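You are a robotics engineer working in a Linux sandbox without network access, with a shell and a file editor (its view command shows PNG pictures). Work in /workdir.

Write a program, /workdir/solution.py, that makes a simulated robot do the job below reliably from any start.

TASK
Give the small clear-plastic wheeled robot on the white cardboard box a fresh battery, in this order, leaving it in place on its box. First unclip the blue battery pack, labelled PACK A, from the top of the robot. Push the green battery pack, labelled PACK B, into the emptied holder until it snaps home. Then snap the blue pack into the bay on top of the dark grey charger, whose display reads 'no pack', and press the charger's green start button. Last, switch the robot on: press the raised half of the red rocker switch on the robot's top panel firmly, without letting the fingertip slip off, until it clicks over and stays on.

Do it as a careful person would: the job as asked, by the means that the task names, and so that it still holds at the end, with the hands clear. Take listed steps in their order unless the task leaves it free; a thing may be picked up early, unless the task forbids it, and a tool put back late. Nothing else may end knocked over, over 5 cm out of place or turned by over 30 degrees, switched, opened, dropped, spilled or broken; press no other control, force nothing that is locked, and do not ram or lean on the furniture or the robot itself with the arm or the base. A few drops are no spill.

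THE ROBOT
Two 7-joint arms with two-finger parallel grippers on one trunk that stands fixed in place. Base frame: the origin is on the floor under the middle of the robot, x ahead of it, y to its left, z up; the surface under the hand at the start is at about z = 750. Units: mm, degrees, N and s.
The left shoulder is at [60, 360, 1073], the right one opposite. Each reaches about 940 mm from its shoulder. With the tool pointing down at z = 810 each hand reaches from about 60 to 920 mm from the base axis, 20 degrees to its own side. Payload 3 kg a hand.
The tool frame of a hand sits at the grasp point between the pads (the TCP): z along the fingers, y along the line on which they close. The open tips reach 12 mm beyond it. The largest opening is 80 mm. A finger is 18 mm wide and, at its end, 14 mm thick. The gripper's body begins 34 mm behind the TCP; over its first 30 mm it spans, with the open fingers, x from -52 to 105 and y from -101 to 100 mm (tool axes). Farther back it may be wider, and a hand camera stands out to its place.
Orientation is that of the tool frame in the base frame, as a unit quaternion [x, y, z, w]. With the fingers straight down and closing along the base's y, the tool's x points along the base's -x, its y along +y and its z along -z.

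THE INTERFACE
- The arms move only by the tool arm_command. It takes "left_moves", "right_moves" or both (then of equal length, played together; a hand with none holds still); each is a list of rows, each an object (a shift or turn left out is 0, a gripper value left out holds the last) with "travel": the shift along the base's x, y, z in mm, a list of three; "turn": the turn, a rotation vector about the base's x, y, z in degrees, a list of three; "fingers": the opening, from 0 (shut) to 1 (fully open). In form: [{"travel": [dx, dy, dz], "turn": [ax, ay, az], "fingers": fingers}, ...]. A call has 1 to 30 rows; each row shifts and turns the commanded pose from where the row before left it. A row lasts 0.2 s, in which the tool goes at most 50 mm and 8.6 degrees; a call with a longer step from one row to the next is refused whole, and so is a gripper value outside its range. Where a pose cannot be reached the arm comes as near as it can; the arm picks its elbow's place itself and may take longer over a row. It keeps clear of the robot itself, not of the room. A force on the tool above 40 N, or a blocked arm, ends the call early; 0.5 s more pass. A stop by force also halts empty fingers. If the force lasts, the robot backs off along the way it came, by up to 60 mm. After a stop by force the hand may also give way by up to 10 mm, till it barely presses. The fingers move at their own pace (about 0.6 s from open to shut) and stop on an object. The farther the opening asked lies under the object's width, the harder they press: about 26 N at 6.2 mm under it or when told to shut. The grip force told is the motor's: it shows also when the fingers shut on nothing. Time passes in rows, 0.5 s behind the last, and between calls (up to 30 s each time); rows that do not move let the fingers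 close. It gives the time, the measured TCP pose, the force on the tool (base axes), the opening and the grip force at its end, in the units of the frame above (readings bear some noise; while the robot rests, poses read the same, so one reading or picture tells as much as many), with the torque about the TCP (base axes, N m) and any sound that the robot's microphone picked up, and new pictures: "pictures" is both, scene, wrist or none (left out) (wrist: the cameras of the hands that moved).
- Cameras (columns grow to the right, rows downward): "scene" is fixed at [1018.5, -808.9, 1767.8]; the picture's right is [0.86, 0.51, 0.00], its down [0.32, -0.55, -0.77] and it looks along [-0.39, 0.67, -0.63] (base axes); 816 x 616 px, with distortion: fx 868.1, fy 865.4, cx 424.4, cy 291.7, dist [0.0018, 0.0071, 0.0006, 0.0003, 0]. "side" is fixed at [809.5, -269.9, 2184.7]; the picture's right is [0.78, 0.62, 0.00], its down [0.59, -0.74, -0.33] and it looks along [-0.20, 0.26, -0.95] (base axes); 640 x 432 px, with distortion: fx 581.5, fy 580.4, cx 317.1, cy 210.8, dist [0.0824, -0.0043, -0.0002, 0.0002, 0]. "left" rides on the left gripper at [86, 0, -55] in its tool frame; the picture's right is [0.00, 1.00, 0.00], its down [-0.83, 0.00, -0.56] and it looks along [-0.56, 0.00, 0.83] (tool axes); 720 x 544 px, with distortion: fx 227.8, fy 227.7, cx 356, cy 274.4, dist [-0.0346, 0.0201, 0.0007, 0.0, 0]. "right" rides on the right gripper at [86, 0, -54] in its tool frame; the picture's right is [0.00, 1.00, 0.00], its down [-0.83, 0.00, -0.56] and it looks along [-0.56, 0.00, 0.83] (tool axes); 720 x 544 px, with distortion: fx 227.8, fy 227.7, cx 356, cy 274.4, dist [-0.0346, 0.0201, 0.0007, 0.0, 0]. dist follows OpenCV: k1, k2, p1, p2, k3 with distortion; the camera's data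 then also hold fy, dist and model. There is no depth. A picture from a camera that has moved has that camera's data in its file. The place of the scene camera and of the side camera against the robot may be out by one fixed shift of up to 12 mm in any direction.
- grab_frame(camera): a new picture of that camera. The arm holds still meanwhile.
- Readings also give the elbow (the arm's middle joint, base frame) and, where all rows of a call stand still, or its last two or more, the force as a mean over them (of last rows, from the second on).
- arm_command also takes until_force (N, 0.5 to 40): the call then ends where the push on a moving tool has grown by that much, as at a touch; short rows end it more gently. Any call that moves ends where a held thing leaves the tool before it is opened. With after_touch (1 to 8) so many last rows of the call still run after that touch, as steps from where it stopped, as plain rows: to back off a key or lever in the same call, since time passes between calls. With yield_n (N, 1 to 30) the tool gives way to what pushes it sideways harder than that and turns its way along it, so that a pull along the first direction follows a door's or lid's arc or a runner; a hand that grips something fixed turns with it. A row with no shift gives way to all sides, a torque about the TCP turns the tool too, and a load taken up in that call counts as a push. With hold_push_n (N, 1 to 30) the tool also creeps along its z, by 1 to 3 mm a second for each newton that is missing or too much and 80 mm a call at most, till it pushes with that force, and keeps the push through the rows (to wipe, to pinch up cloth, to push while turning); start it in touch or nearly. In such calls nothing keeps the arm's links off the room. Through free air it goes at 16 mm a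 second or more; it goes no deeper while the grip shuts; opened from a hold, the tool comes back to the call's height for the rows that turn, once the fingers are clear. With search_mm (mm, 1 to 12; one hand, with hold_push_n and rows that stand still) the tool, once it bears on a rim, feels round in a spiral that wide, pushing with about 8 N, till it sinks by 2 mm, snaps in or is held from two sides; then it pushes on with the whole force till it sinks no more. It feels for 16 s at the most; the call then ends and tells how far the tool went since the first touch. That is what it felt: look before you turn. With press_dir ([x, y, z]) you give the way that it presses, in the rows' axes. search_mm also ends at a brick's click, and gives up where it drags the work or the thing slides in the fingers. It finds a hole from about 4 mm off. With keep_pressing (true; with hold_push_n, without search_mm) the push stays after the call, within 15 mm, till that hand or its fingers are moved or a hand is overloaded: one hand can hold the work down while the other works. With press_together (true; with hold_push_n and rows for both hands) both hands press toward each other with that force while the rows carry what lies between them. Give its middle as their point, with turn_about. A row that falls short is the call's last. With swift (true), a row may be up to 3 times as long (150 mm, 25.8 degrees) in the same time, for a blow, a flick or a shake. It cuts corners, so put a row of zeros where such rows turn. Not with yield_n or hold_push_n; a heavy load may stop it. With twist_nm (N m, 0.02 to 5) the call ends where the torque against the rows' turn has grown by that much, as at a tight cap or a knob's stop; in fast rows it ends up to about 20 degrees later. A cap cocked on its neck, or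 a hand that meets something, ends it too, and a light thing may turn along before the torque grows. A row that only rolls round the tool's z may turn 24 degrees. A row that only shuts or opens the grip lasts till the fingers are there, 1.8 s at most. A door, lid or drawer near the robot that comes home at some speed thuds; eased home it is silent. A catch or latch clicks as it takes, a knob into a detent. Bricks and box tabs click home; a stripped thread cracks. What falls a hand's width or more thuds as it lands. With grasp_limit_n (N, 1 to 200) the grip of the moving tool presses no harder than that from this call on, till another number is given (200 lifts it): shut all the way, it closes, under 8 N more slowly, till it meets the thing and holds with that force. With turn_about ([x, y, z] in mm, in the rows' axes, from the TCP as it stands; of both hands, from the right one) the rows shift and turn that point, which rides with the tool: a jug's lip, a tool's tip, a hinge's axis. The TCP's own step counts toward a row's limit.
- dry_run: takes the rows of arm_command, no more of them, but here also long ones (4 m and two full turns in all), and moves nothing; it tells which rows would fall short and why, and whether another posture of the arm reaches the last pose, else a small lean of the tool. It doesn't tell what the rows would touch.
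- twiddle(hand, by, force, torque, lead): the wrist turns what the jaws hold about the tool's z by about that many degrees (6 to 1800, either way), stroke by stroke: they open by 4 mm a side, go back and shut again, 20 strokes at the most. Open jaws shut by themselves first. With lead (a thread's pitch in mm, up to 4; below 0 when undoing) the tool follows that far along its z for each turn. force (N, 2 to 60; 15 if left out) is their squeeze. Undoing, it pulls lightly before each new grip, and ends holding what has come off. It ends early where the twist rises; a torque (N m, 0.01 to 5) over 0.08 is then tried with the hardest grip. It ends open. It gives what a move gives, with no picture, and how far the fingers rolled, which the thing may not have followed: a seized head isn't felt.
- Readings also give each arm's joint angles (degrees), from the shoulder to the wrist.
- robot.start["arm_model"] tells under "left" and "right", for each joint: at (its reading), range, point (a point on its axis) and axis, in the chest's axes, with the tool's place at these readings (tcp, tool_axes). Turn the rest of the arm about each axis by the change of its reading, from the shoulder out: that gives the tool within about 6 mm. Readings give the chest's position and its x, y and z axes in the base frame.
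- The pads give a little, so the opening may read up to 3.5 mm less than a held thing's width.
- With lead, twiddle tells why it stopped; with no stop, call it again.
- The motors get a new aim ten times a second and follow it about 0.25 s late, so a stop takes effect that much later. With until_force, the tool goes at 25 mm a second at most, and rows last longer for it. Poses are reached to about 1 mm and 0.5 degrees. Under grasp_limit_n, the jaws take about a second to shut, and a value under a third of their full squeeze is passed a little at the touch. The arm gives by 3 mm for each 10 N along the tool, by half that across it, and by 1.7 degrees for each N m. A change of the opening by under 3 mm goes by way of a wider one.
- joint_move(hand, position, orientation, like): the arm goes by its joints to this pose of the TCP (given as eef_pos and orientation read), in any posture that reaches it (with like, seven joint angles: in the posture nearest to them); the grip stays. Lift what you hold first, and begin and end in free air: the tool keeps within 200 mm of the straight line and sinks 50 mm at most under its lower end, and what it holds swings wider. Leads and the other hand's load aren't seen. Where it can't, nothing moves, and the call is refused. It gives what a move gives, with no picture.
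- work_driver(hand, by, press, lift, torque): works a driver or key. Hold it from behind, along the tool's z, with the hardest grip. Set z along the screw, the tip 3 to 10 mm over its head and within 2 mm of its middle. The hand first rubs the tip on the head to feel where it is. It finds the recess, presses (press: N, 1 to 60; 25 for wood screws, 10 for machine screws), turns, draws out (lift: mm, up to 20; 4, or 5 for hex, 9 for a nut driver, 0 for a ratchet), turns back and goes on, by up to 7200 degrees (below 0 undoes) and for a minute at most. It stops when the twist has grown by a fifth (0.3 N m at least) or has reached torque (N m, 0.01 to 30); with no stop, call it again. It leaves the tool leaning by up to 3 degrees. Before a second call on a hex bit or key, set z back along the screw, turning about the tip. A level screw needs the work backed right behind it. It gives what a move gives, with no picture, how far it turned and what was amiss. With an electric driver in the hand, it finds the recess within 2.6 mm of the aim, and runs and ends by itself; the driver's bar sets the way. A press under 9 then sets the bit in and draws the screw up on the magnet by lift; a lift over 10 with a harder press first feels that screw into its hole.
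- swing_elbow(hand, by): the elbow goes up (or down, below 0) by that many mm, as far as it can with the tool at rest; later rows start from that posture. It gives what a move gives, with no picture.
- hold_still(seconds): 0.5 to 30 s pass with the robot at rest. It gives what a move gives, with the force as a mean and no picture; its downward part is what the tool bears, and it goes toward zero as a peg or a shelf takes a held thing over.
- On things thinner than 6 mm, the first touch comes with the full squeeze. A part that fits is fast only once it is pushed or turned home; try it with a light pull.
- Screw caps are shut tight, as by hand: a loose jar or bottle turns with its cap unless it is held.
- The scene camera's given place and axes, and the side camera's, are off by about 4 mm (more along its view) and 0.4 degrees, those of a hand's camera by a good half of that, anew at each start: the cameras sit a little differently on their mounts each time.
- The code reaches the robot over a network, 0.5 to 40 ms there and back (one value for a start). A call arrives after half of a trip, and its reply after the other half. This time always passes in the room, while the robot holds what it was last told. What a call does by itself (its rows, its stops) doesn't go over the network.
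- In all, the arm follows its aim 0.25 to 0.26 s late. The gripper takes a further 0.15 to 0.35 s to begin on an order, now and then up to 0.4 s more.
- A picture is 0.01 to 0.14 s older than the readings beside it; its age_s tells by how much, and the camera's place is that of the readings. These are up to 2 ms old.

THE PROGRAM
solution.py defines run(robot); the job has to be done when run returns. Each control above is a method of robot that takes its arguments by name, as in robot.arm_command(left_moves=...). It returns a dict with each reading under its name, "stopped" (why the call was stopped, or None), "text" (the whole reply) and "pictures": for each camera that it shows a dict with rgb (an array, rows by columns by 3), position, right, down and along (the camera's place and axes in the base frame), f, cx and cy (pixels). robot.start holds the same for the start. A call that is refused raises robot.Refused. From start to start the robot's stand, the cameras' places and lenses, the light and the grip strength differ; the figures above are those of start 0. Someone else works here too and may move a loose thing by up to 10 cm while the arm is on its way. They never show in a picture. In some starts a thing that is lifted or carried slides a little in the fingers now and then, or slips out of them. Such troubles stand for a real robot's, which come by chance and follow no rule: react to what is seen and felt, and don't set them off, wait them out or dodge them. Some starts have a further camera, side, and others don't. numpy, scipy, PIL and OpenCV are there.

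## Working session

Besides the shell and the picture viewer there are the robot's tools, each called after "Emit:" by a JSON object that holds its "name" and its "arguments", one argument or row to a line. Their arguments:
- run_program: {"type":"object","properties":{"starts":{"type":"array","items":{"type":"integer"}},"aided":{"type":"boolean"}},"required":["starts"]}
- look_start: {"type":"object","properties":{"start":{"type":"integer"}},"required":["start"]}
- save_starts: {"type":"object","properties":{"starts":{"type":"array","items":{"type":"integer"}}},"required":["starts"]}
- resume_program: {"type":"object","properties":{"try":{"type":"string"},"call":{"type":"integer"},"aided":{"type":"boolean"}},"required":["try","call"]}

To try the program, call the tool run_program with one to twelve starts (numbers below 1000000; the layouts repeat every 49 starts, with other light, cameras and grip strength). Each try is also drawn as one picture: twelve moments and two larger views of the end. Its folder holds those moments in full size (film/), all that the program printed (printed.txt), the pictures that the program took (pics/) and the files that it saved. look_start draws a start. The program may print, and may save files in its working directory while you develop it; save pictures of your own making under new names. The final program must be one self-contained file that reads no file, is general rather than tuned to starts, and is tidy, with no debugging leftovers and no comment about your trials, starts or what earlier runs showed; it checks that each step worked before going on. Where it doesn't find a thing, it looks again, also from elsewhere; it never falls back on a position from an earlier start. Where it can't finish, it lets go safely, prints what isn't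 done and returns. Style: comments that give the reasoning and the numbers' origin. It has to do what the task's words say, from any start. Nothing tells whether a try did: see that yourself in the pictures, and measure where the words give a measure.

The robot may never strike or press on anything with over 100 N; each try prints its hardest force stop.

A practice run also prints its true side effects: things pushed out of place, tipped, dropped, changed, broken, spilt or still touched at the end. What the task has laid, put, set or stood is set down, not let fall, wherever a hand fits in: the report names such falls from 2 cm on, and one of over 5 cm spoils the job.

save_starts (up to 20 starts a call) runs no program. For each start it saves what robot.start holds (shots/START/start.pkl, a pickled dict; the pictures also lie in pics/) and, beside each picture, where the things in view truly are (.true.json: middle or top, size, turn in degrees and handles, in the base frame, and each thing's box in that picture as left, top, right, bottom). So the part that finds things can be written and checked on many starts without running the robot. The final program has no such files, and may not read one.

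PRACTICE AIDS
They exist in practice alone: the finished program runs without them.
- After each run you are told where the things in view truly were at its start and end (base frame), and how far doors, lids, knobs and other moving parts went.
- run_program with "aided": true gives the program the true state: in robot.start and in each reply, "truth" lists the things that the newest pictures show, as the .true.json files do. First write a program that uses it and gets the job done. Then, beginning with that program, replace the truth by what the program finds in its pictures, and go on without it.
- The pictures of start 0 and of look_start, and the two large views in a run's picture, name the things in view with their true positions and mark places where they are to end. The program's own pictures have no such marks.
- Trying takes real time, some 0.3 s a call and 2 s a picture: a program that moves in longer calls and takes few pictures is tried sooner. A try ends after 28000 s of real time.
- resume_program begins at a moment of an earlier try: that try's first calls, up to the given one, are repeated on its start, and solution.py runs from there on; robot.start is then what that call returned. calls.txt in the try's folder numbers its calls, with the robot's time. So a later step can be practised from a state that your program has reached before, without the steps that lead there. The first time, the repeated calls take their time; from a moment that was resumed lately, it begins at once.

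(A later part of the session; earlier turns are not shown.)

```bash
cd /workdir && sed -n 1,420p solution.py
```

```text
"""Gives the wheeled robot a fresh battery pack, puts the old one on charge and switches the robot on.

Everything is found in the pictures of the hands' cameras: first roughly, by matching a drawing of
each thing against a view of the table from above, then closely, by fitting the drawing's edges.
Every contact is made slowly and ends at a set force. Every step is checked, by the grip's width,
by the catch's snap, by the pack's place or by a display, and is begun again from a fresh look if
it has not worked. Units are mm, degrees and N.
"""

import contextlib
import itertools
import re

import cv2
import numpy as np
from scipy.spatial.transform import Rotation

X, Y, Z = np.eye(3)
TABLE_Z = 750.0  # "about" in the task; it only seeds the searches, the close looks measure heights


# ------------------------------------------------------------------------------------ geometry

def turn(axis, degrees):
    return Rotation.from_rotvec(np.asarray(axis, float) * degrees, degrees=True).as_matrix()


def turn_between(start, end):
    """The rotation vector (degrees, base axes) that takes one set of axes to the other."""
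    return Rotation.from_matrix(end @ start.T).as_rotvec(degrees=True)


def unit(vectors):
    return vectors / (np.linalg.norm(vectors, axis=-1, keepdims=True) + 1e-9)


def corners(*spans):
    return np.array(list(itertools.product(*spans)), float)


class Pose:
    """A frame: its origin and its axes (as columns). Calling it maps points out of the frame."""

    def __init__(self, at=(0, 0, 0), axes=np.eye(3)):
        self.at = np.array(at, float)
        self.axes = np.array(axes, float)

    def __call__(self, points):
        return np.asarray(points, float) @ self.axes.T + self.at

    def __mul__(self, other):
        return Pose(self(other.at), self.axes @ other.axes)

    def inverse(self):
        return Pose(-self.at @ self.axes, self.axes.T)

    def shifted(self, by):
        return Pose(self.at + by, self.axes)

    @property
    def heading(self):
        """How far the frame's y axis is turned about the vertical, in degrees."""
        return np.degrees(np.arctan2(-self.axes[0, 1], self.axes[1, 1]))

    @property
    def tilt(self):
        """The angle between the frame's z axis and the vertical, in degrees."""
        return np.degrees(np.arccos(np.clip(self.axes[2, 2], -1, 1)))


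def gap(pose, other):
    """The distance in mm and the angle in degrees between two poses."""
    return np.linalg.norm(pose.at - other.at), np.linalg.norm(turn_between(pose.axes, other.axes))


def close_to(pose, other, distance, angle):
    return np.all(np.less(gap(pose, other), (distance, angle)))


# ---------------------------------------------------------------------- what the things look like
# Each thing is a rounded box, flat coloured patches, or both. Sizes (mm) are measured in rectified
# close-ups; colours are RGB relative to the white table top. In every frame z is up, the print
# reads along -y, and so the contacts of packs and holders lie toward -y.

def rect(x0, x1, y0, y1, z):
    return np.array([(x0, y0, z), (x1, y0, z), (x1, y1, z), (x0, y1, z)], float)


def disc(x, y, radius, z):
    angles = np.radians(np.arange(0, 360, 30))
    return np.c_[x + radius * np.cos(angles), y + radius * np.sin(angles), np.full(12, z)]


class Model:
    """body is (middle, half sizes, edge radius, colour); patches are (outline, colour, sharp).

    Patches are listed from the lowest up. Only those with a sharp outline are used to measure.
    """

    def __init__(self, name, patches, body=None):
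        self.name, self.patches, self.body = name, patches, body
        rows = []
        for number, (outline, colour, sharp) in enumerate(patches):
            if not sharp:
                continue
            for start, end in zip(outline, np.roll(outline, -1, axis=0)):
                along = unit(end - start)
                out = np.cross(along, Z)
                for point in self.spread(start, end):
                    covered = self.paint_at(point - out)[0] != number
                    beside, other = self.paint_at(point + 1.5 * out)
                    contrast = np.subtract(other, colour)
                    # The rim of a body is taken from its silhouette instead.
                    on_rim = body is not None and beside == -2
                    if not covered and not on_rim and np.linalg.norm(contrast) > 0.15:
                        rows.append((point, along, out, contrast))
        self.patch_edges = rows

    @staticmethod
    def spread(start, end):
        """Points about 3 mm apart along an edge, clear of its corners."""
        count = max(1, round(np.linalg.norm(end - start) / 3))
        return start + np.outer((np.arange(count) + 0.5) / count, end - start)

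    def paint_at(self, point):
        """The layer (patch number, -1 body, -2 surroundings) and colour seen from above."""
        for number, (outline, colour, _) in reversed(list(enumerate(self.patches))):
            if cv2.pointPolygonTest(np.float32(outline[:, :2]), tuple(point[:2]), False) >= 0:
                return number, colour
        if self.body and np.all(np.abs(point - self.body[0])[:2] <= self.body[1][:2]):
            return -1, self.body[3]
        return -2, WHITE

    def rim_step(self, point):
        """A vivid rim is told by its hue, which fades against white and black alike."""
        colour = self.paint_at(0.9 * point)[1] if point[2] > self.body[0][2] else self.body[3]
        hue = np.subtract(colour, np.mean(colour))
        return -hue if np.linalg.norm(hue) > 0.2 else np.subtract(WHITE, colour)

    def box(self, margin=0.0):
        middle, half = self.body[:2]
        return middle + corners(*[(-size - margin, size + margin) for size in half])

    def edges(self, eye):
        """Points, directions, outward directions and colour steps of the edges seen from eye."""
        rows = list(self.patch_edges) if eye[2] > 0.25 * np.linalg.norm(eye) else []
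        if self.body:
            middle, half, radius, colour = self.body
            core = np.subtract(half, radius)
            for axis, (i, j) in enumerate([(1, 2), (0, 2), (0, 1)]):
                along = np.eye(3)[axis]
                for side_i, side_j in corners((-1, 1), (-1, 1)):
                    offset = np.zeros(3)
                    offset[[i, j]] = side_i * core[i], side_j * core[j]
                    # The silhouette grazes the rounding at right angles to the line of sight.
                    sight = unit((eye - middle - offset) * (1 - along))
                    for out in np.cross(along, sight), np.cross(sight, along):
                        if out[i] * side_i > 0 and out[j] * side_j > 0:
                            line = middle + offset + radius * out
                            for point in self.spread(line - core[axis] * along, line + core[axis] * along):
                                rows.append((point, along, out, self.rim_step(point)))
        return [np.array(column) for column in zip(*rows)]

    def template(self, rest, pixel):
        """The view from above in the attitude rest: picture, its middle's (x, y), its height."""
        shapes = [(self.box() @ rest.T, self.body[3])] if self.body else []
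        if rest[2, 2] > 0.9:
            shapes += [(outline @ rest.T, colour) for outline, colour, _ in self.patches]
        points = np.vstack([shape for shape, _ in shapes])
        middle = (points.min(0) + points.max(0))[:2] / 2
        size = np.ceil((np.ptp(points, axis=0)[:2] + 12) / pixel).astype(int)
        fine = 6  # painted six times finer, so that edges fall between pixels
        canvas = np.ones((size[1] * fine, size[0] * fine, 3), np.float32)
        for shape, colour in shapes:
            outline = ((shape[:, :2] - middle) / pixel + size / 2) * fine
            cv2.fillConvexPoly(canvas, cv2.convexHull(np.int32(outline)), tuple(map(float, colour)))
        height = shapes[0][0][:, 2].max()
        return cv2.resize(canvas, tuple(size), interpolation=cv2.INTER_AREA), middle, height


WHITE = (1.0, 1.0, 1.0)
BLACK = (0.24, 0.24, 0.24)
GOLD = (1.0, 0.85, 0.45)
PACK_GREEN = (0.27, 0.66, 0.36)
PACK_BLUE = (0.20, 0.42, 0.85)
PACK_HALF = np.array([17.0, 36.0, 13.0])


def pack_model(name, colour):
    """Blur eats into a dark thing on a bright ground, so the body is drawn 0.2 mm under its size."""
    lettering, top = np.add(colour, WHITE) / 2, PACK_HALF[2]
    label = [(rect(-16.5, -6.9, -35.5, 35.5, top), BLACK, True),
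             (rect(3.2, 14.2, -16.2, 16.4, top), lettering * 1.1, True),
             (rect(-5.2, 0.0, -21.0, 32.0, top), lettering * 0.9, False)]
    return Model(name, label, (np.zeros(3), PACK_HALF - 0.2, 3.0, colour))


# The frames of the robot and of the charger have their origin on the plate of the holder, in its
# middle. The robot is known by its panel alone, which looks the same whatever is in the holder.
SEAT = Pose(PACK_HALF[2] * Z)
ROBOT_SCREEN = rect(-46.0, -31.5, -38.0, 12.0, 5.0)
# Where the rocker is pressed: 3 mm off its middle line, so that the shut fingers (28 mm wide)
# keep clear of the roller button beside it.
ROCKER_RAISED_HALF = np.array([-72.5, 37.0, 10.5])
PANEL = [(rect(-86.0, -26.0, -47.9, 47.9, 0.0), (0.13, 0.34, 0.23), True),
         (ROBOT_SCREEN, (0.03, 0.06, 0.03), False),
         (disc(-67.0, -32.0, 9.5, 10.0), BLACK, False),                     # speed dial
         (disc(-38.0, 30.0, 5.9, 7.0), WHITE, True),                        # zero button
         (disc(-70.0, 14.0, 5.9, 7.0), (0.90, 0.72, 0.20), True),           # roller button
         (disc(-70.0, -6.0, 5.9, 7.0), (0.20, 0.40, 0.80), True),           # kick button
         (rect(-75.4, -56.2, 28.5, 39.5, 8.3), (0.75, 0.20, 0.20), True)]   # rocker

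CONTACTS = [(rect(5.0, 11.0, -29.0, -23.0, 0.0), GOLD, True), (rect(-11.0, -5.0, -29.0, -23.0, 0.0), GOLD, True)]
TAB_HEIGHT = 11.0
HOLDER_PLATE = [(rect(-17.9, 17.9, -39.9, 39.9, 0.0), BLACK, True), *CONTACTS,
                (rect(-11.0, 11.0, 37.5, 40.0, TAB_HEIGHT), BLACK, False),  # the end tabs
                (rect(-11.0, 11.0, -40.0, -37.5, TAB_HEIGHT), BLACK, False)]

CHARGER_SCREEN = rect(-65.0, -43.0, -18.0, 48.0, -2.0)
START_BUTTON = np.array([-53.0, -39.0, 4.0])
CHARGER_BODY = (np.array([-23.6, 0.0, -20.0]), np.array([52.5, 60.0, 17.0]), 3.0, (0.26, 0.32, 0.36))
CHARGER_TOP = [(CHARGER_SCREEN, (0.15, 0.40, 0.20), False),
               (disc(*START_BUTTON[:2], 8.0, START_BUTTON[2]), (0.26, 0.68, 0.38), True),
               (rect(-17.9, 17.9, -41.2, 41.2, -1.0), BLACK, False),        # bay
               *CONTACTS]

PACK_A = pack_model("pack A", PACK_BLUE)
PACK_B = pack_model("pack B", PACK_GREEN)
ROBOT = Model("the robot", PANEL)
CHARGER = Model("the charger", CHARGER_TOP, CHARGER_BODY)
CLOSE_UP = {ROBOT: Model("the empty holder", HOLDER_PLATE), CHARGER: CHARGER}
HEIGHT = {ROBOT: 167.0, CHARGER: 37.0}  # of the holder's plate above the table
MIDDLE = {ROBOT: (-43.0, 0.0, 0.0), CHARGER: (-24.0, 0.0, 0.0)}  # of the top, from the holder


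class Fingertips:
    """The outline of the two black pads, fully open, in the tool frame."""

    @staticmethod
    def edges(_eye):
        lines = [((9, 40.0, 9.25), (9, 47.5, 9.25), Z), ((9, 49.25, 7.5), (9, 49.3, -4), Y),
                 ((7, 48.1, -6.1), (-7, 48.1, -6.1), Y), ((-9, 41.5, -5.35), (-9, 47.0, -5.35), -Z)]
        rows = []
        for line, side in itertools.product(lines, (-1, 1)):
            start, end, out = np.array(line) * [1, side, 1]
            rows += [(point, unit(end - start), out, np.full(3, 0.4)) for point in np.linspace(start, end, 6)]
        return [np.array(column) for column in zip(*rows)]


# -------------------------------------------------------------------------------------- vision

class View:
    """A picture with its camera, its colours divided by those of the table."""

    def __init__(self, picture):
        self.place = np.array(picture["position"], float)
        self.axes = np.array([picture["right"], picture["down"], picture["along"]], float)
        self.focus = np.array([picture["f"], picture.get("fy", picture["f"])])
        self.centre = np.array([picture["cx"], picture["cy"]])
        self.distortion = np.array(picture.get("dist", np.zeros(5)), float)
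        rgb = cv2.GaussianBlur(picture["rgb"].astype(np.float32), (0, 0), 0.6)
        # The table fills most of every picture and is the brighter part of it.
        pixels = rgb[::4, ::4].reshape(-1, 3)
        brightness = pixels.sum(1)
        low, high = np.percentile(brightness, [55, 90])
        self.rgb = rgb / np.median(pixels[(brightness >= low) & (brightness <= high)], axis=0)
        self.clear = np.ones(rgb.shape[:2], np.float32)

    def project(self, points):
        local = (np.asarray(points, float) - self.place) @ self.axes.T
        # Clipped well outside the picture, where the lens formula no longer holds.
        x, y = np.moveaxis(np.clip(local[..., :2] / np.maximum(local[..., 2:], 1e-3), -3, 3), -1, 0)
        k1, k2, p1, p2, k3 = self.distortion
        r2 = x * x + y * y
        gain = np.maximum(1 + r2 * (k1 + r2 * (k2 + r2 * k3)), 0.5)
        bent = [x * gain + 2 * p1 * x * y + p2 * (r2 + 2 * x * x),
                y * gain + 2 * p2 * x * y + p1 * (r2 + 2 * y * y)]
        return self.centre + self.focus * np.stack(bent, -1)

    def hide(self, points):
        """Ignore what lies behind the convex body with these corners."""
        cv2.fillConvexPoly(self.clear, cv2.convexHull(np.int32(self.project(points))), 0.0)

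    def sample(self, pixels):
        """The colours at a grid of pixels, and whether each is in the picture and not hidden."""
        pixels = pixels.astype(np.float32)
        return (cv2.remap(self.rgb, pixels, None, cv2.INTER_LINEAR),
                cv2.remap(self.clear, pixels, None, cv2.INTER_LINEAR) > 0.99)

    def rectify(self, pose, half_x, half_y, pixel):
        """The x-y plane of pose as seen from straight above: columns along x, rows along y."""
        xs, ys = (pixel * np.arange(-round(half / pixel), round(half / pixel) + 1) for half in (half_x, half_y))
        grid = np.stack(np.broadcast_arrays(xs, ys[:, None], 0.0), -1)
        return self.sample(self.project(pose(grid)))


def features(rgb):
    """Brightness and two hues. The hues count double: most of the clutter is grey or black."""
    return cv2.transform(np.minimum(rgb, 1.2), np.array([[1 / 3, 1 / 3, 1 / 3], [-2, 2, 0], [-1, -1, 2]]))


def match(view, model, around, span, pixel, rest=np.eye(3)):
    """Where the model's origin, at the height of around and within span of it, fits the view.

    Returns (correlation, pose) of the best few places, best first.
    """
    template, middle, height = model.template(rest, pixel)
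    template = cv2.GaussianBlur(features(template), (0, 0), 0.7)
    plane = Pose(around + height * Z)
    half = span + np.hypot(*middle) + pixel * max(template.shape[:2]) / 2
    rgb, seen = view.rectify(plane, half, half, pixel)
    rgb[~seen] = WHITE
    flat = features(rgb)
    side = len(flat)
    centre = (side - 1) / 2
    # A correlation ignores contrast, so on the bare table it would follow noise and shadows;
    # a faint chequer pattern, which no template resembles, gives that a floor.
    chequer = 0.1 * (np.indices((side, side)).sum(0) % 2)[..., None].astype(np.float32)
    found = []
    for heading in range(0, 360, 10):
        spin = cv2.getRotationMatrix2D((centre, centre), float(heading), 1)
        turned = cv2.warpAffine(flat, spin, (side, side), borderValue=(1, 0, 0))
        scores = cv2.matchTemplate(turned + chequer, template, cv2.TM_CCOEFF_NORMED)
        for _ in range(3):
            _, score, _, corner = cv2.minMaxLoc(scores)
            cv2.circle(scores, corner, int(30 / pixel), -1, -1)
            offset = (corner + (np.array(template.shape[1::-1]) - 1) / 2 - centre) * pixel - middle
            axes = turn(Z, heading)
            if np.hypot(*offset) <= span:
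                found.append((score, Pose(around + axes @ [*offset, 0], axes @ rest)))
    return strongest(found)


def strongest(found, count=4, apart=30):
    """The best of these (score, pose) pairs that are at different places."""
    kept = []
    for score, pose in sorted(found, key=lambda pair: -pair[0]):
        if len(kept) < count and all(np.linalg.norm((pose.at - other.at)[:2]) > apart for _, other in kept):
            kept.append((score, pose))
    return kept


def find_edges(view, model, pose, reach):
    """Search across each edge of the model, up to reach pixels, for its step in colour.

    Returns the edge points (model frame), the pixels found, the edges' normals in the picture,
    and each step's size as a share of the expected one. Hidden points are left out.
    """
    points, along, out, contrast = model.edges(pose.inverse()(view.place))
    pixels = view.project(pose(points))
    tangent = unit(view.project(pose(points + along)) - pixels)
    normal = tangent[:, ::-1] * [1, -1]
    normal *= np.sign(np.sum(normal * (view.project(pose(points + out)) - pixels), 1))[:, None]
    steps = np.arange(-reach - 1.5, reach + 1.6, 0.25)
    across = pixels[:, None] + steps[:, None] * normal[:, None]
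    samples = [view.sample(across + side * tangent[:, None]) for side in (-1.2, 0, 1.2)]
    profile = np.einsum("nsc,nc->ns", np.mean([rgb for rgb, _ in samples], 0), contrast)
    rise = (profile[:, 10:] - profile[:, :-10]) / np.sum(contrast ** 2, 1)[:, None]
    steps = steps[5:-5]
    # The nearer of two like steps wins; a parabola through the peak gives the fraction.
    peak = 1 + np.argmax((rise * np.exp(-0.35 * (steps / reach) ** 2))[:, 1:-1], 1)
    before, top, after = (rise[np.arange(len(peak)), peak + k] for k in (-1, 0, 1))
    fraction = np.clip(0.5 * (before - after) / np.minimum(before - 2 * top + after, -1e-9), -1, 1)
    found = pixels + (steps[peak] + 0.25 * fraction)[:, None] * normal
    seen = samples[1][1][:, np.abs(np.arange(profile.shape[1]) - profile.shape[1] // 2) <= 8].all(1)
    return points[seen], found[seen], normal[seen], top[seen]


def plainness(view, pose):
    """The share of a pack's image that shows no print where a plain face should be.

    A pack is nearly square in section, so its outline alone does not tell which face is up.
    """
    eye = pose.inverse()(view.place)
    areas = np.maximum(np.abs(eye) / PACK_HALF - 1, 1e-6)  # of the three faces in view, in proportion
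    marked = np.zeros(3)
    for axis in range(2 if eye[2] > 0 else 3):
        spans = [np.linspace(4 - half, half - 4, 9) for half in PACK_HALF]
        spans[axis] = [np.sign(eye[axis]) * PACK_HALF[axis]]
        rgb, seen = view.sample(view.project(pose(corners(*spans)))[None])
        if seen.any():
            brightness = rgb[seen].mean(-1)
            marked[axis] = np.mean(np.abs(brightness - np.median(brightness)) > 0.1)
    return 1 - marked @ areas / areas.sum()


# The ways in which a fit may move a thing: three shifts, then three turns (base axes).
ANY_WAY = np.eye(6)
UPRIGHT = ANY_WAY[[0, 1, 2, 5]]
FLAT = ANY_WAY[[0, 1, 5]]  # for a known height: a small or far thing's size in a picture tells it poorly

# The share of its edges that a thing must show. Glare, or a ground of its own colour, takes up to
# a quarter of them; a look-alike has about half of them.
SURE = 0.7


def fit(view, model, pose, ways=UPRIGHT, reaches=(8, 6, 4, 3, 2, 2)):
    """Move the model until its edges lie on those in the view (Gauss-Newton, robust weights).

    Returns (quality, pose); quality is the share of visible edge points met within a pixel.
    """
    def moved(amounts):
        change = amounts @ ways
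        return Pose(pose.at + change[:3], turn(change[3:], 1) @ pose.axes)

    def misses(amounts):
        return np.sum((view.project(moved(amounts)(points)) - found) * normal, 1)

    still = np.zeros(len(ways))
    for reach in reaches:
        points, found, normal, step = find_edges(view, model, pose, reach)
        distinct = step > 0.12
        if distinct.sum() < 20:
            return 0.0, pose
        miss = misses(still)
        slopes = np.stack([(misses(0.01 * way) - miss) / 0.01 for way in np.eye(len(ways))], 1)
        amounts = still
        for _ in range(8):
            weights = distinct / (1 + ((miss + slopes @ amounts) / (0.3 * reach)) ** 2) ** 2
            normal_matrix = slopes.T @ (weights[:, None] * slopes) + 0.02 * np.eye(len(ways))
```

```bash
cd /workdir && sed -n 420,830p solution.py
```

```text
            normal_matrix = slopes.T @ (weights[:, None] * slopes) + 0.02 * np.eye(len(ways))
            amounts = -np.linalg.solve(normal_matrix, slopes.T @ (weights * miss))
        miss = misses(amounts)
        pose = moved(amounts)
    quality = np.mean(distinct & (np.abs(miss) < 1))
    return quality * (plainness(view, pose) if model in (PACK_A, PACK_B) else 1.0), pose


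def best_fit(view, model, poses, ways=UPRIGHT):
    return max((fit(view, model, pose, ways) for pose in poses), key=lambda pair: pair[0], default=(0.0, None))


def flips(pose):
    """The four ways in which a pack can lie in one outline."""
    return [pose * Pose(axes=turn(axis, 180)) for axis in (0 * X, X, Y, Z)]


def face_label(view, pose):
    """The flip of this pose that puts the label where it shows."""
    def evidence(trial):
        eye = trial.inverse()(view.place)
        if unit(eye - PACK_HALF * Z)[2] < 0.15:
            return 0.12  # a label that shows has some 0.4 of contrast, a plain face none
        lines = corners((-12.0, 9.0), np.linspace(-14, 14, 9), PACK_HALF[2:]).reshape(2, -1, 3)
        stripe, lettering = view.sample(view.project(trial(lines)))[0].mean((1, 2))
        return lettering - stripe

    return max(flips(pose), key=evidence)


def half_height(axes):
    """How far a pack in this attitude reaches above and below its middle."""
    return np.abs(axes[2]) @ PACK_HALF


def find_pack(view, pack, supports, pixel, guesses, wanted):
    """A pack's best (quality, pose) on these supports, each a point on a surface and a span round it.

    Label up is tried first. Only a pack that has fallen lies on another face, or aslant. Standing
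    on end comes last, as that small outline can also fit a part of a pack that is lying.
    """
    def candidates(rest):
        return [pose for point, span in supports
                for _, pose in match(view, pack, point + half_height(rest) * Z, span, pixel, rest)[:2] if wanted(pose)]

    def fallen(*rests):
        return [face_label(view, pose) for rest in rests for pose in candidates(rest)]

    def best():
        return max(found, key=lambda pair: pair[0])

    upright = [pose * Pose(axes=turn(Z, heading)) for pose in candidates(np.eye(3)) for heading in (0, 180)]
    found = [best_fit(view, pack, upright + guesses, FLAT)]
    if best()[0] < 0.76:
        lying = fallen(turn(Y, 90), turn(Y, 180))
        found.append(best_fit(view, pack, lying, FLAT))
        if best()[0] < 0.85 and pixel < 2:
            found.append(best_fit(view, pack, upright + guesses + lying, ANY_WAY))
    if best()[0] < SURE:
        found.append(best_fit(view, pack, fallen(turn(X, 90)), FLAT))
    return best()


# ---------------------------------------------------------------------------------------- arms

class Trouble(Exception):
    """Something has not gone as it should; the step is begun again from a fresh look."""


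class Knock(Trouble):
    """The arm has met something in what was taken for free air."""


class Shortfall(Trouble):
    """The arm is stretched, or a joint is at its stop."""


# The fingers lean outward. That is what lets the left arm reach the robot at the far side of the
# table, and it turns the hand's camera (34 degrees off the fingers) almost straight down.
LEAN = 26.0


def hand_axes(lean=LEAN):
    """Fingers down, closing along y, the camera on the +x side."""
    return turn(Y, -lean) @ turn(X, 180)


class Arm:
    """One arm with its hand and camera. Both arms share the newest reading, in the dict state."""

    def __init__(self, robot, side, state):
        self.robot, self.side, self.state = robot, side, state
        self.pack = None   # what the hand holds,
        self.grip = None   # its pose in the tool frame,
        self.width = None  # its width between the fingers,
        self.grip_seen = False  # and whether the last look has confirmed that pose
        self.mount = None  # the camera's place from the TCP, in the camera's axes
        self.mount_quality = 0.0
        self.cramped = False  # whether it has fallen short of a pose
        model = robot.start["arm_model"][side]
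        self.shoulder = np.add(model["point"][0], state["chest position"])
        self.home = Pose((450, 1.15 * self.shoulder[1], TABLE_Z + 370), hand_axes())  # out of the other's way
        self.wrist_middle = np.mean(model["range"][6])
        self.wrist_sense = -np.sign(np.dot(model["axis"][6], model["tool_axes"][2]))
        *joints, wrist = model["at"]  # as at the start, but for the half turn that puts the camera outward
        self.home_posture = [*joints, wrist + np.copysign(180, self.wrist_middle - wrist)]

    def read(self, name):
        return np.array(self.state[f"{self.side}_{name}"], float)

    @property
    def pose(self):
        return Pose(self.read("eef_pos"), Rotation.from_quat(self.read("orientation")).as_matrix())

    def command(self, rows, **options):
        """Plays the rows and returns why they were stopped, or None."""
        for first in range(0, len(rows), 30):
            try:
                reply = self.robot.arm_command(**{f"{self.side}_moves": rows[first:first + 30]}, **options)
            except self.robot.Refused as refusal:
                # The arm may have moved all the same, so the readings are taken afresh.
                reply = dict(self.robot.hold_still(seconds=0.5), stopped=str(refusal))
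            self.state.update(reply)
            for line in reply["text"].splitlines():
                if line.startswith("heard"):
                    self.state["sounds"] += re.findall(r"[a-z]+", line)[1:]
            if reply["stopped"]:
                return reply["stopped"]
        return None

    def line(self, target, step=50.0, spin=25.0):
        """Poses on the straight way to target, turning the way that spares the last joint."""
        start = self.pose
        swing = np.diff([np.degrees(np.arctan2(*(pose.at - self.shoulder)[1::-1])) for pose in (start, target)])[0]
        wrist = self.read("joint angles")[6]
        neutral = swing + self.wrist_sense * (self.wrist_middle - wrist)
        yaw = neutral + (target.heading - start.heading - neutral + 180) % 360 - 180
        rest = turn_between(turn(Z, yaw) @ start.axes, target.axes)
        count = int(max(np.linalg.norm(target.at - start.at) / step, (abs(yaw) + np.linalg.norm(rest)) / spin)) + 1
        return [Pose(start.at + share * (target.at - start.at), turn(rest, share) @ turn(Z, share * yaw) @ start.axes)
                for share in np.linspace(0, 1, count + 1)]

    @staticmethod
    def rows(poses, step=np.inf, spin=np.inf):
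        rows = []
        for start, end in zip(poses, poses[1:]):
            shift, rotation = end.at - start.at, turn_between(start.axes, end.axes)
            count = int(max(np.linalg.norm(shift) / step, np.linalg.norm(rotation) / spin)) + 1
            rows += [{"travel": list(shift / count), "turn": list(rotation / count)}] * count
        return rows

    def reaches(self, target):
        rows = self.rows(self.line(target, step=150.0, spin=60.0))
        text = self.robot.dry_run(**{f"{self.side}_moves": rows})["text"]
        if "other arm" in text:  # which will make way; a hand that points down is 90 mm short of the full 940
            return np.linalg.norm(target.at - self.shoulder) < 850
        return "fall short" not in text

    def follow(self, poses, step=40.0):
        """Moves through free air. The rows count from the measured pose, which takes out the sag."""
        stopped = self.command(self.rows(poses, step, spin=8.0))
        self.check_hold()
        if stopped:
            raise Knock(stopped)
        self.check_arrival(poses[-1], 12)

    def check_arrival(self, target, within):
        if np.linalg.norm(self.pose.at - target.at) > within:
            self.cramped = True
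            raise Shortfall(f"the {self.side} hand has fallen short")

    def swing_home(self):
        """Goes home by the joints, which unlike rows can change the arm's posture."""
        orientation = Rotation.from_matrix(self.home.axes).as_quat()
        with contextlib.suppress(self.robot.Refused):
            self.state.update(self.robot.joint_move(hand=self.side, position=list(self.home.at),
                                                    orientation=list(orientation), like=self.home_posture))

    def settle(self, target):
        """Goes to a near pose. A move ends a mm or so off its aim, so it is corrected, with easing demands."""
        for within in 0.4, 0.4, 0.4, 0.8, 0.8, 1.2, 1.6:
            self.follow([self.pose, target], step=15.0)
            if close_to(self.pose, target, within, 1.25 * within):
                return
        self.check_arrival(target, 2)

    def feel(self, shift, force, step=2.0):
        """Moves slowly until the push has grown by force; tells whether it has."""
        end = self.pose.shifted(shift)
        stopped = self.command(self.rows([self.pose, end], step), until_force=force)
        if not stopped and np.linalg.norm(self.pose.at - end.at) > 2:
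            # A stop takes the load off by itself; without one the arm stays sprung against the work.
            self.command(self.rows([end, self.pose], 10.0))
        self.check_hold()
        return bool(stopped)

    def rise(self, by, step=15.0):
        self.follow([self.pose, self.pose.shifted(by * Z)], step)

    def open(self):
        self.pack = None
        self.command([{"fingers": 1.0}])

    def shut(self):
        self.command([{"fingers": 0.0}])

    def holds(self):
        """The pads give by up to 3.5 mm, and the reading bears some noise."""
        return self.pack is not None and abs(self.read("grip_width") - self.width) < 5

    def check_hold(self):
        if self.pack and not self.holds():
            raise Trouble(f"{self.pack.name} is not between the fingers")

    def calibrate(self, picture):
        """The camera sits some mm off its given place. The open fingertips in its picture tell where."""
        view, tool = View(picture), self.pose
        quality, seen = max((fit(view, Fingertips, tool.shifted(guess @ view.axes), ANY_WAY[:3], (6, 4, 2, 2))
                             for guess in corners((-4, 0, 4), (-2, 2), (-4, 4))), key=lambda pair: pair[0])
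        if self.mount is None or quality > self.mount_quality:
            self.mount_quality = quality
            self.mount = view.axes @ (view.place - (seen.at if quality > 0.7 else tool.at))

    def look(self):
        """A picture from the hand at rest, with the hand itself hidden."""
        stopped = self.command([{}], pictures="wrist")
        self.check_hold()
        if stopped:
            raise Trouble(stopped)
        picture, tool, half = self.state["pictures"][self.side], self.pose, self.read("grip_width") / 2
        if self.mount is None or (self.mount_quality < 0.95 and half > 39.5):
            self.calibrate(picture)
        view = View(picture)
        view.place = tool.at + self.mount @ view.axes
        for side in (-1, 1):
            view.hide(tool(corners((-10, 10), (side * (half - 0.5), side * (half + 15)), (-7, 10))))  # pad
            view.hide(tool(corners((-11, 11), (side * (half + 7), side * (half + 35)), (-45, -6))))   # finger
        view.clear[int(view.project(tool([25, 0, -34]))[1]):] = 0                                     # body
        return view


# ------------------------------------------------------------------------------------- the job

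# The tool's pose in a pack's frame. A pack is taken by its ends, 3 mm over its top: with the pack
# home, the fingertips are then 3 mm clear of the holder's end tabs.
GRIP = Pose((-4.0, 0.0, 16.0), hand_axes())
# Other leans, to get at a pack or to roll it over. Beyond 42 and -22 the hand's body or its
# camera would come within 10 mm of the table.
LEANS = (LEAN, 0.0, 42.0, -22.0)
# Turns of the hand against a pack's long sides, to get at it beside the robot. At 45 degrees the
# pack spans 66 of the 80 mm between the fingers, which turn it into line as they shut.
SKEWS = (0.0, 25.0, -25.0, 45.0, -45.0)
HOVER = 60.0  # over the work: above the clutter on the table, with the whole thing in the picture
# Tool poses in a station's frame. A held pack hides what lies under it and behind it.
BEFORE_SEAT = (SEAT * GRIP).shifted((-90, 0, 70))  # the whole top shows beyond the pack
NEAR_SEAT = (SEAT * GRIP).shifted((-33, 0, 38))    # the holder shows, and hardly any of the panel
OVER_CONTROLS = Pose((-60, 0, 85), hand_axes())    # the camera looks straight down on the display
# Points on the open fingers, the hand's flat body, its camera and the wrist, in the tool frame.
# The extents are the task's; the body's thickness and the camera's width are from the side view.
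FINGERS = np.vstack([corners((-9, 9), (-54, -40, 40, 54), (12, -6)), corners((-11, 11), (-70, 70), (-30,))])
HAND = np.vstack([FINGERS, corners((-25, 25), (-100, -60, 60, 100), (-34, -100)),
                  corners((-52, 105), (-20, 20), (-34, -90)), corners((-50, 50), (-50, 0, 50), (-160,))])
CAMERA_EDGE = (105, 0, -34)
TALL_CLUTTER = 160.0  # a little over the socket box that the charger is plugged into
ROBOT_RADIUS, PLATE_RADIUS = 100.0, 80.0  # with its wheels, and without
ATTEMPTS = 6  # of a look, a grasp or a step; a pack that has fallen can need four grasps to be right again


def convincing(quality, pose, expected):
    """A thing that is where it was expected may show less: a pack in a holder is partly black on black."""
    return quality > 0 and quality > SURE * (0.8 if close_to(pose, expected, 6, 6) else 1.0)


def landing(grip):
    """How well a pack in this grip can be laid down, as (rank, tipping angle), and the hand's lean for that.

    Let go, a pack tips onto the face that is under its middle. Label up ranks first, then a long side up.
    """
    def outcome(lean):
        up = (hand_axes(lean) @ grip.axes)[2]
        axis = np.argmax(np.abs(up) / PACK_HALF)
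        tipping = np.degrees(np.arccos(min(abs(up[axis]), 1)))
        return (1, 3, 0 if up[2] > 0 else 2)[axis], round(tipping / 10) * 10

    lean = min(np.arange(min(LEANS), max(LEANS) + 1, 4), key=lambda lean: (outcome(lean), abs(lean - LEAN)))
    return outcome(lean), lean


class Job:
    def __init__(self, robot):
        self.robot = robot
        self.state = dict(robot.start, sounds=[])
        self.left, self.right = self.arms = [Arm(robot, side, self.state) for side in ("left", "right")]
        self.places = {}           # where each thing was last seen
        self.overviews = []        # the views of the latest survey
        self.blocked = []          # places on the table that have proved not to be free
        self.failed_grasps = []    # tool poses that the hand could not get to
        self.idle_lettering = 0.0  # its height on the charger's display while it is not charging

    def other(self, arm):
        return self.right if arm is self.left else self.left

    def arm_for(self, station):
        return min(self.arms, key=lambda arm: np.linalg.norm(self.places[station].at - arm.shoulder))

    def middle(self, station):
        return self.places[station](MIDDLE[station])

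    @property
    def table(self):
        return self.places[ROBOT].at[2] - HEIGHT[ROBOT] if ROBOT in self.places else TABLE_Z

    # ------------------------------------------------------------------------ getting about

    def from_robot(self, points):
        return np.linalg.norm((points - self.middle(ROBOT))[..., :2], axis=-1) if ROBOT in self.places else 0.0

    def aloft(self, pose):
        """The pose, raised if need be: over the clutter, and over the robot where the hand (130 mm) is near it."""
        floors = self.table + np.array([HEIGHT[ROBOT], 0]) + 2 * PACK_HALF[2] + HOVER
        floor = np.interp(self.from_robot(pose.at) - ROBOT_RADIUS, (130, 190), floors)
        # The camera stands far out, and hangs low where the hand leans back.
        return pose.shifted(max(floor - pose.at[2], self.table + TALL_CLUTTER - pose(CAMERA_EDGE)[2], 0) * Z)

    def over(self, pose):
        return self.aloft(pose.shifted(HOVER * Z))

    def travel(self, arm, target):
        """Up, across and down, never lower than is safe; what lies lower is reached by feel."""
        if not close_to(arm.pose, self.aloft(target), 8, 5):
            arm.follow([arm.pose, *map(self.aloft, arm.line(target, step=35.0, spin=8.0))])

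    def park(self, arm):
        if not close_to(arm.pose, arm.home, 20, 10):
            self.travel(arm, arm.home)

    def go(self, arm, target):
        self.park(self.other(arm))
        self.travel(arm, target)

    # ------------------------------------------------------------------------ finding things

    def look(self, arm):
        """A view from the hand. A held pack, which may have slid, is measured anew and then hidden."""
        view = arm.look()
        if arm.pack:
            guess = arm.pose * arm.grip
            quality, pose = fit(view, arm.pack, guess, ANY_WAY, reaches=(4, 3, 2, 2))
            if quality < 0.85:
                # Between the pads it can only slide along them and swing about their line. If it
                # has fallen, its label may have been out of sight until now.
                slides = [guess * Pose((x, 0, z), turn(Y, pitch))
                          for x, z, pitch in corners((-5, 0, 5), (-9, -4, 0), (-20, 0, 20))]
                slid = best_fit(view, arm.pack, slides + flips(guess), ANY_WAY)
                if slid[0] > quality + 0.08:  # of so many starting points, one may fit about as well by chance
                    quality, pose = slid
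            arm.grip_seen = quality > 0.65
            if arm.grip_seen:
                arm.grip = arm.pose.inverse() * pose
            view.hide((arm.pose * arm.grip)(arm.pack.box(2.0)))
        return view

    def measure(self, view, model, around, span, guesses=(), doubted=()):
        """The thing's best (quality, pose) within span of the place around, leaving out the doubted places."""
        def wanted(pose):
            return all(np.linalg.norm((pose.at - place)[:2]) > 30 for place in doubted)

        pixel = 1.5 if span < 200 else 3.0
        foot = np.array([*around[:2], self.table])
        if model in MIDDLE:
            poses = [pose for _, pose in match(view, model, foot + HEIGHT[model] * Z, span, pixel) if wanted(pose)]
            return best_fit(view, model, poses + list(guesses), UPRIGHT if span < 200 else FLAT)
        tops = [self.middle(station) for station in MIDDLE if station in self.places]
        supports = [(foot, span)] + [(top, 90) for top in tops if np.linalg.norm((top - foot)[:2]) < span + 90]
        return find_pack(view, model, supports, pixel, list(guesses), wanted)

    def survey_views(self):
        """Views from one place after another across the arms' reach, each with the place that it looks at.

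        From 420 mm up, a hand's camera takes in most of the table; far out the arm can't hold it so high.
        """
        lookouts = [(self.left, 600, 200, 420), (self.right, 560, -200, 420), (self.left, 740, 330, 340),
                    (self.left, 420, 0, 420), (self.right, 660, -50, 340)]
        for number, (arm, x, y, height) in enumerate(lookouts):
            self.go(arm, Pose((x, y, TABLE_Z + height), hand_axes()))
            view = self.look(arm)
            self.overviews[number:] = [view]
            yield view, np.array([x + 60, y - 50])
        self.park(self.right)
        yield View(self.robot.grab_frame(camera="scene")["pictures"]["scene"]), np.array([700, 100])

    def survey(self, models, doubted=()):
        """Looks over the table until all these things are found."""
        missing = {model: (0.0, None) for model in models}  # each with its likeliest (quality, pose) so far
        for view, around in self.survey_views():
            for model in list(missing):
                quality, pose = self.measure(view, model, around, 520, doubted=doubted)
                if quality > SURE:
                    self.places[model] = pose
                    del missing[model]
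                elif quality > missing[model][0]:
                    missing[model] = quality, pose
            if not missing:
                return
        for model, (quality, pose) in missing.items():
            # A pack is small from up here, so a fair likeness will do: the close look decides.
            if model in MIDDLE or quality < 0.8 * SURE:
                raise Trouble(f"{model.name} is not to be seen")
            self.places[model] = pose

    def approach(self, model, stance):
```

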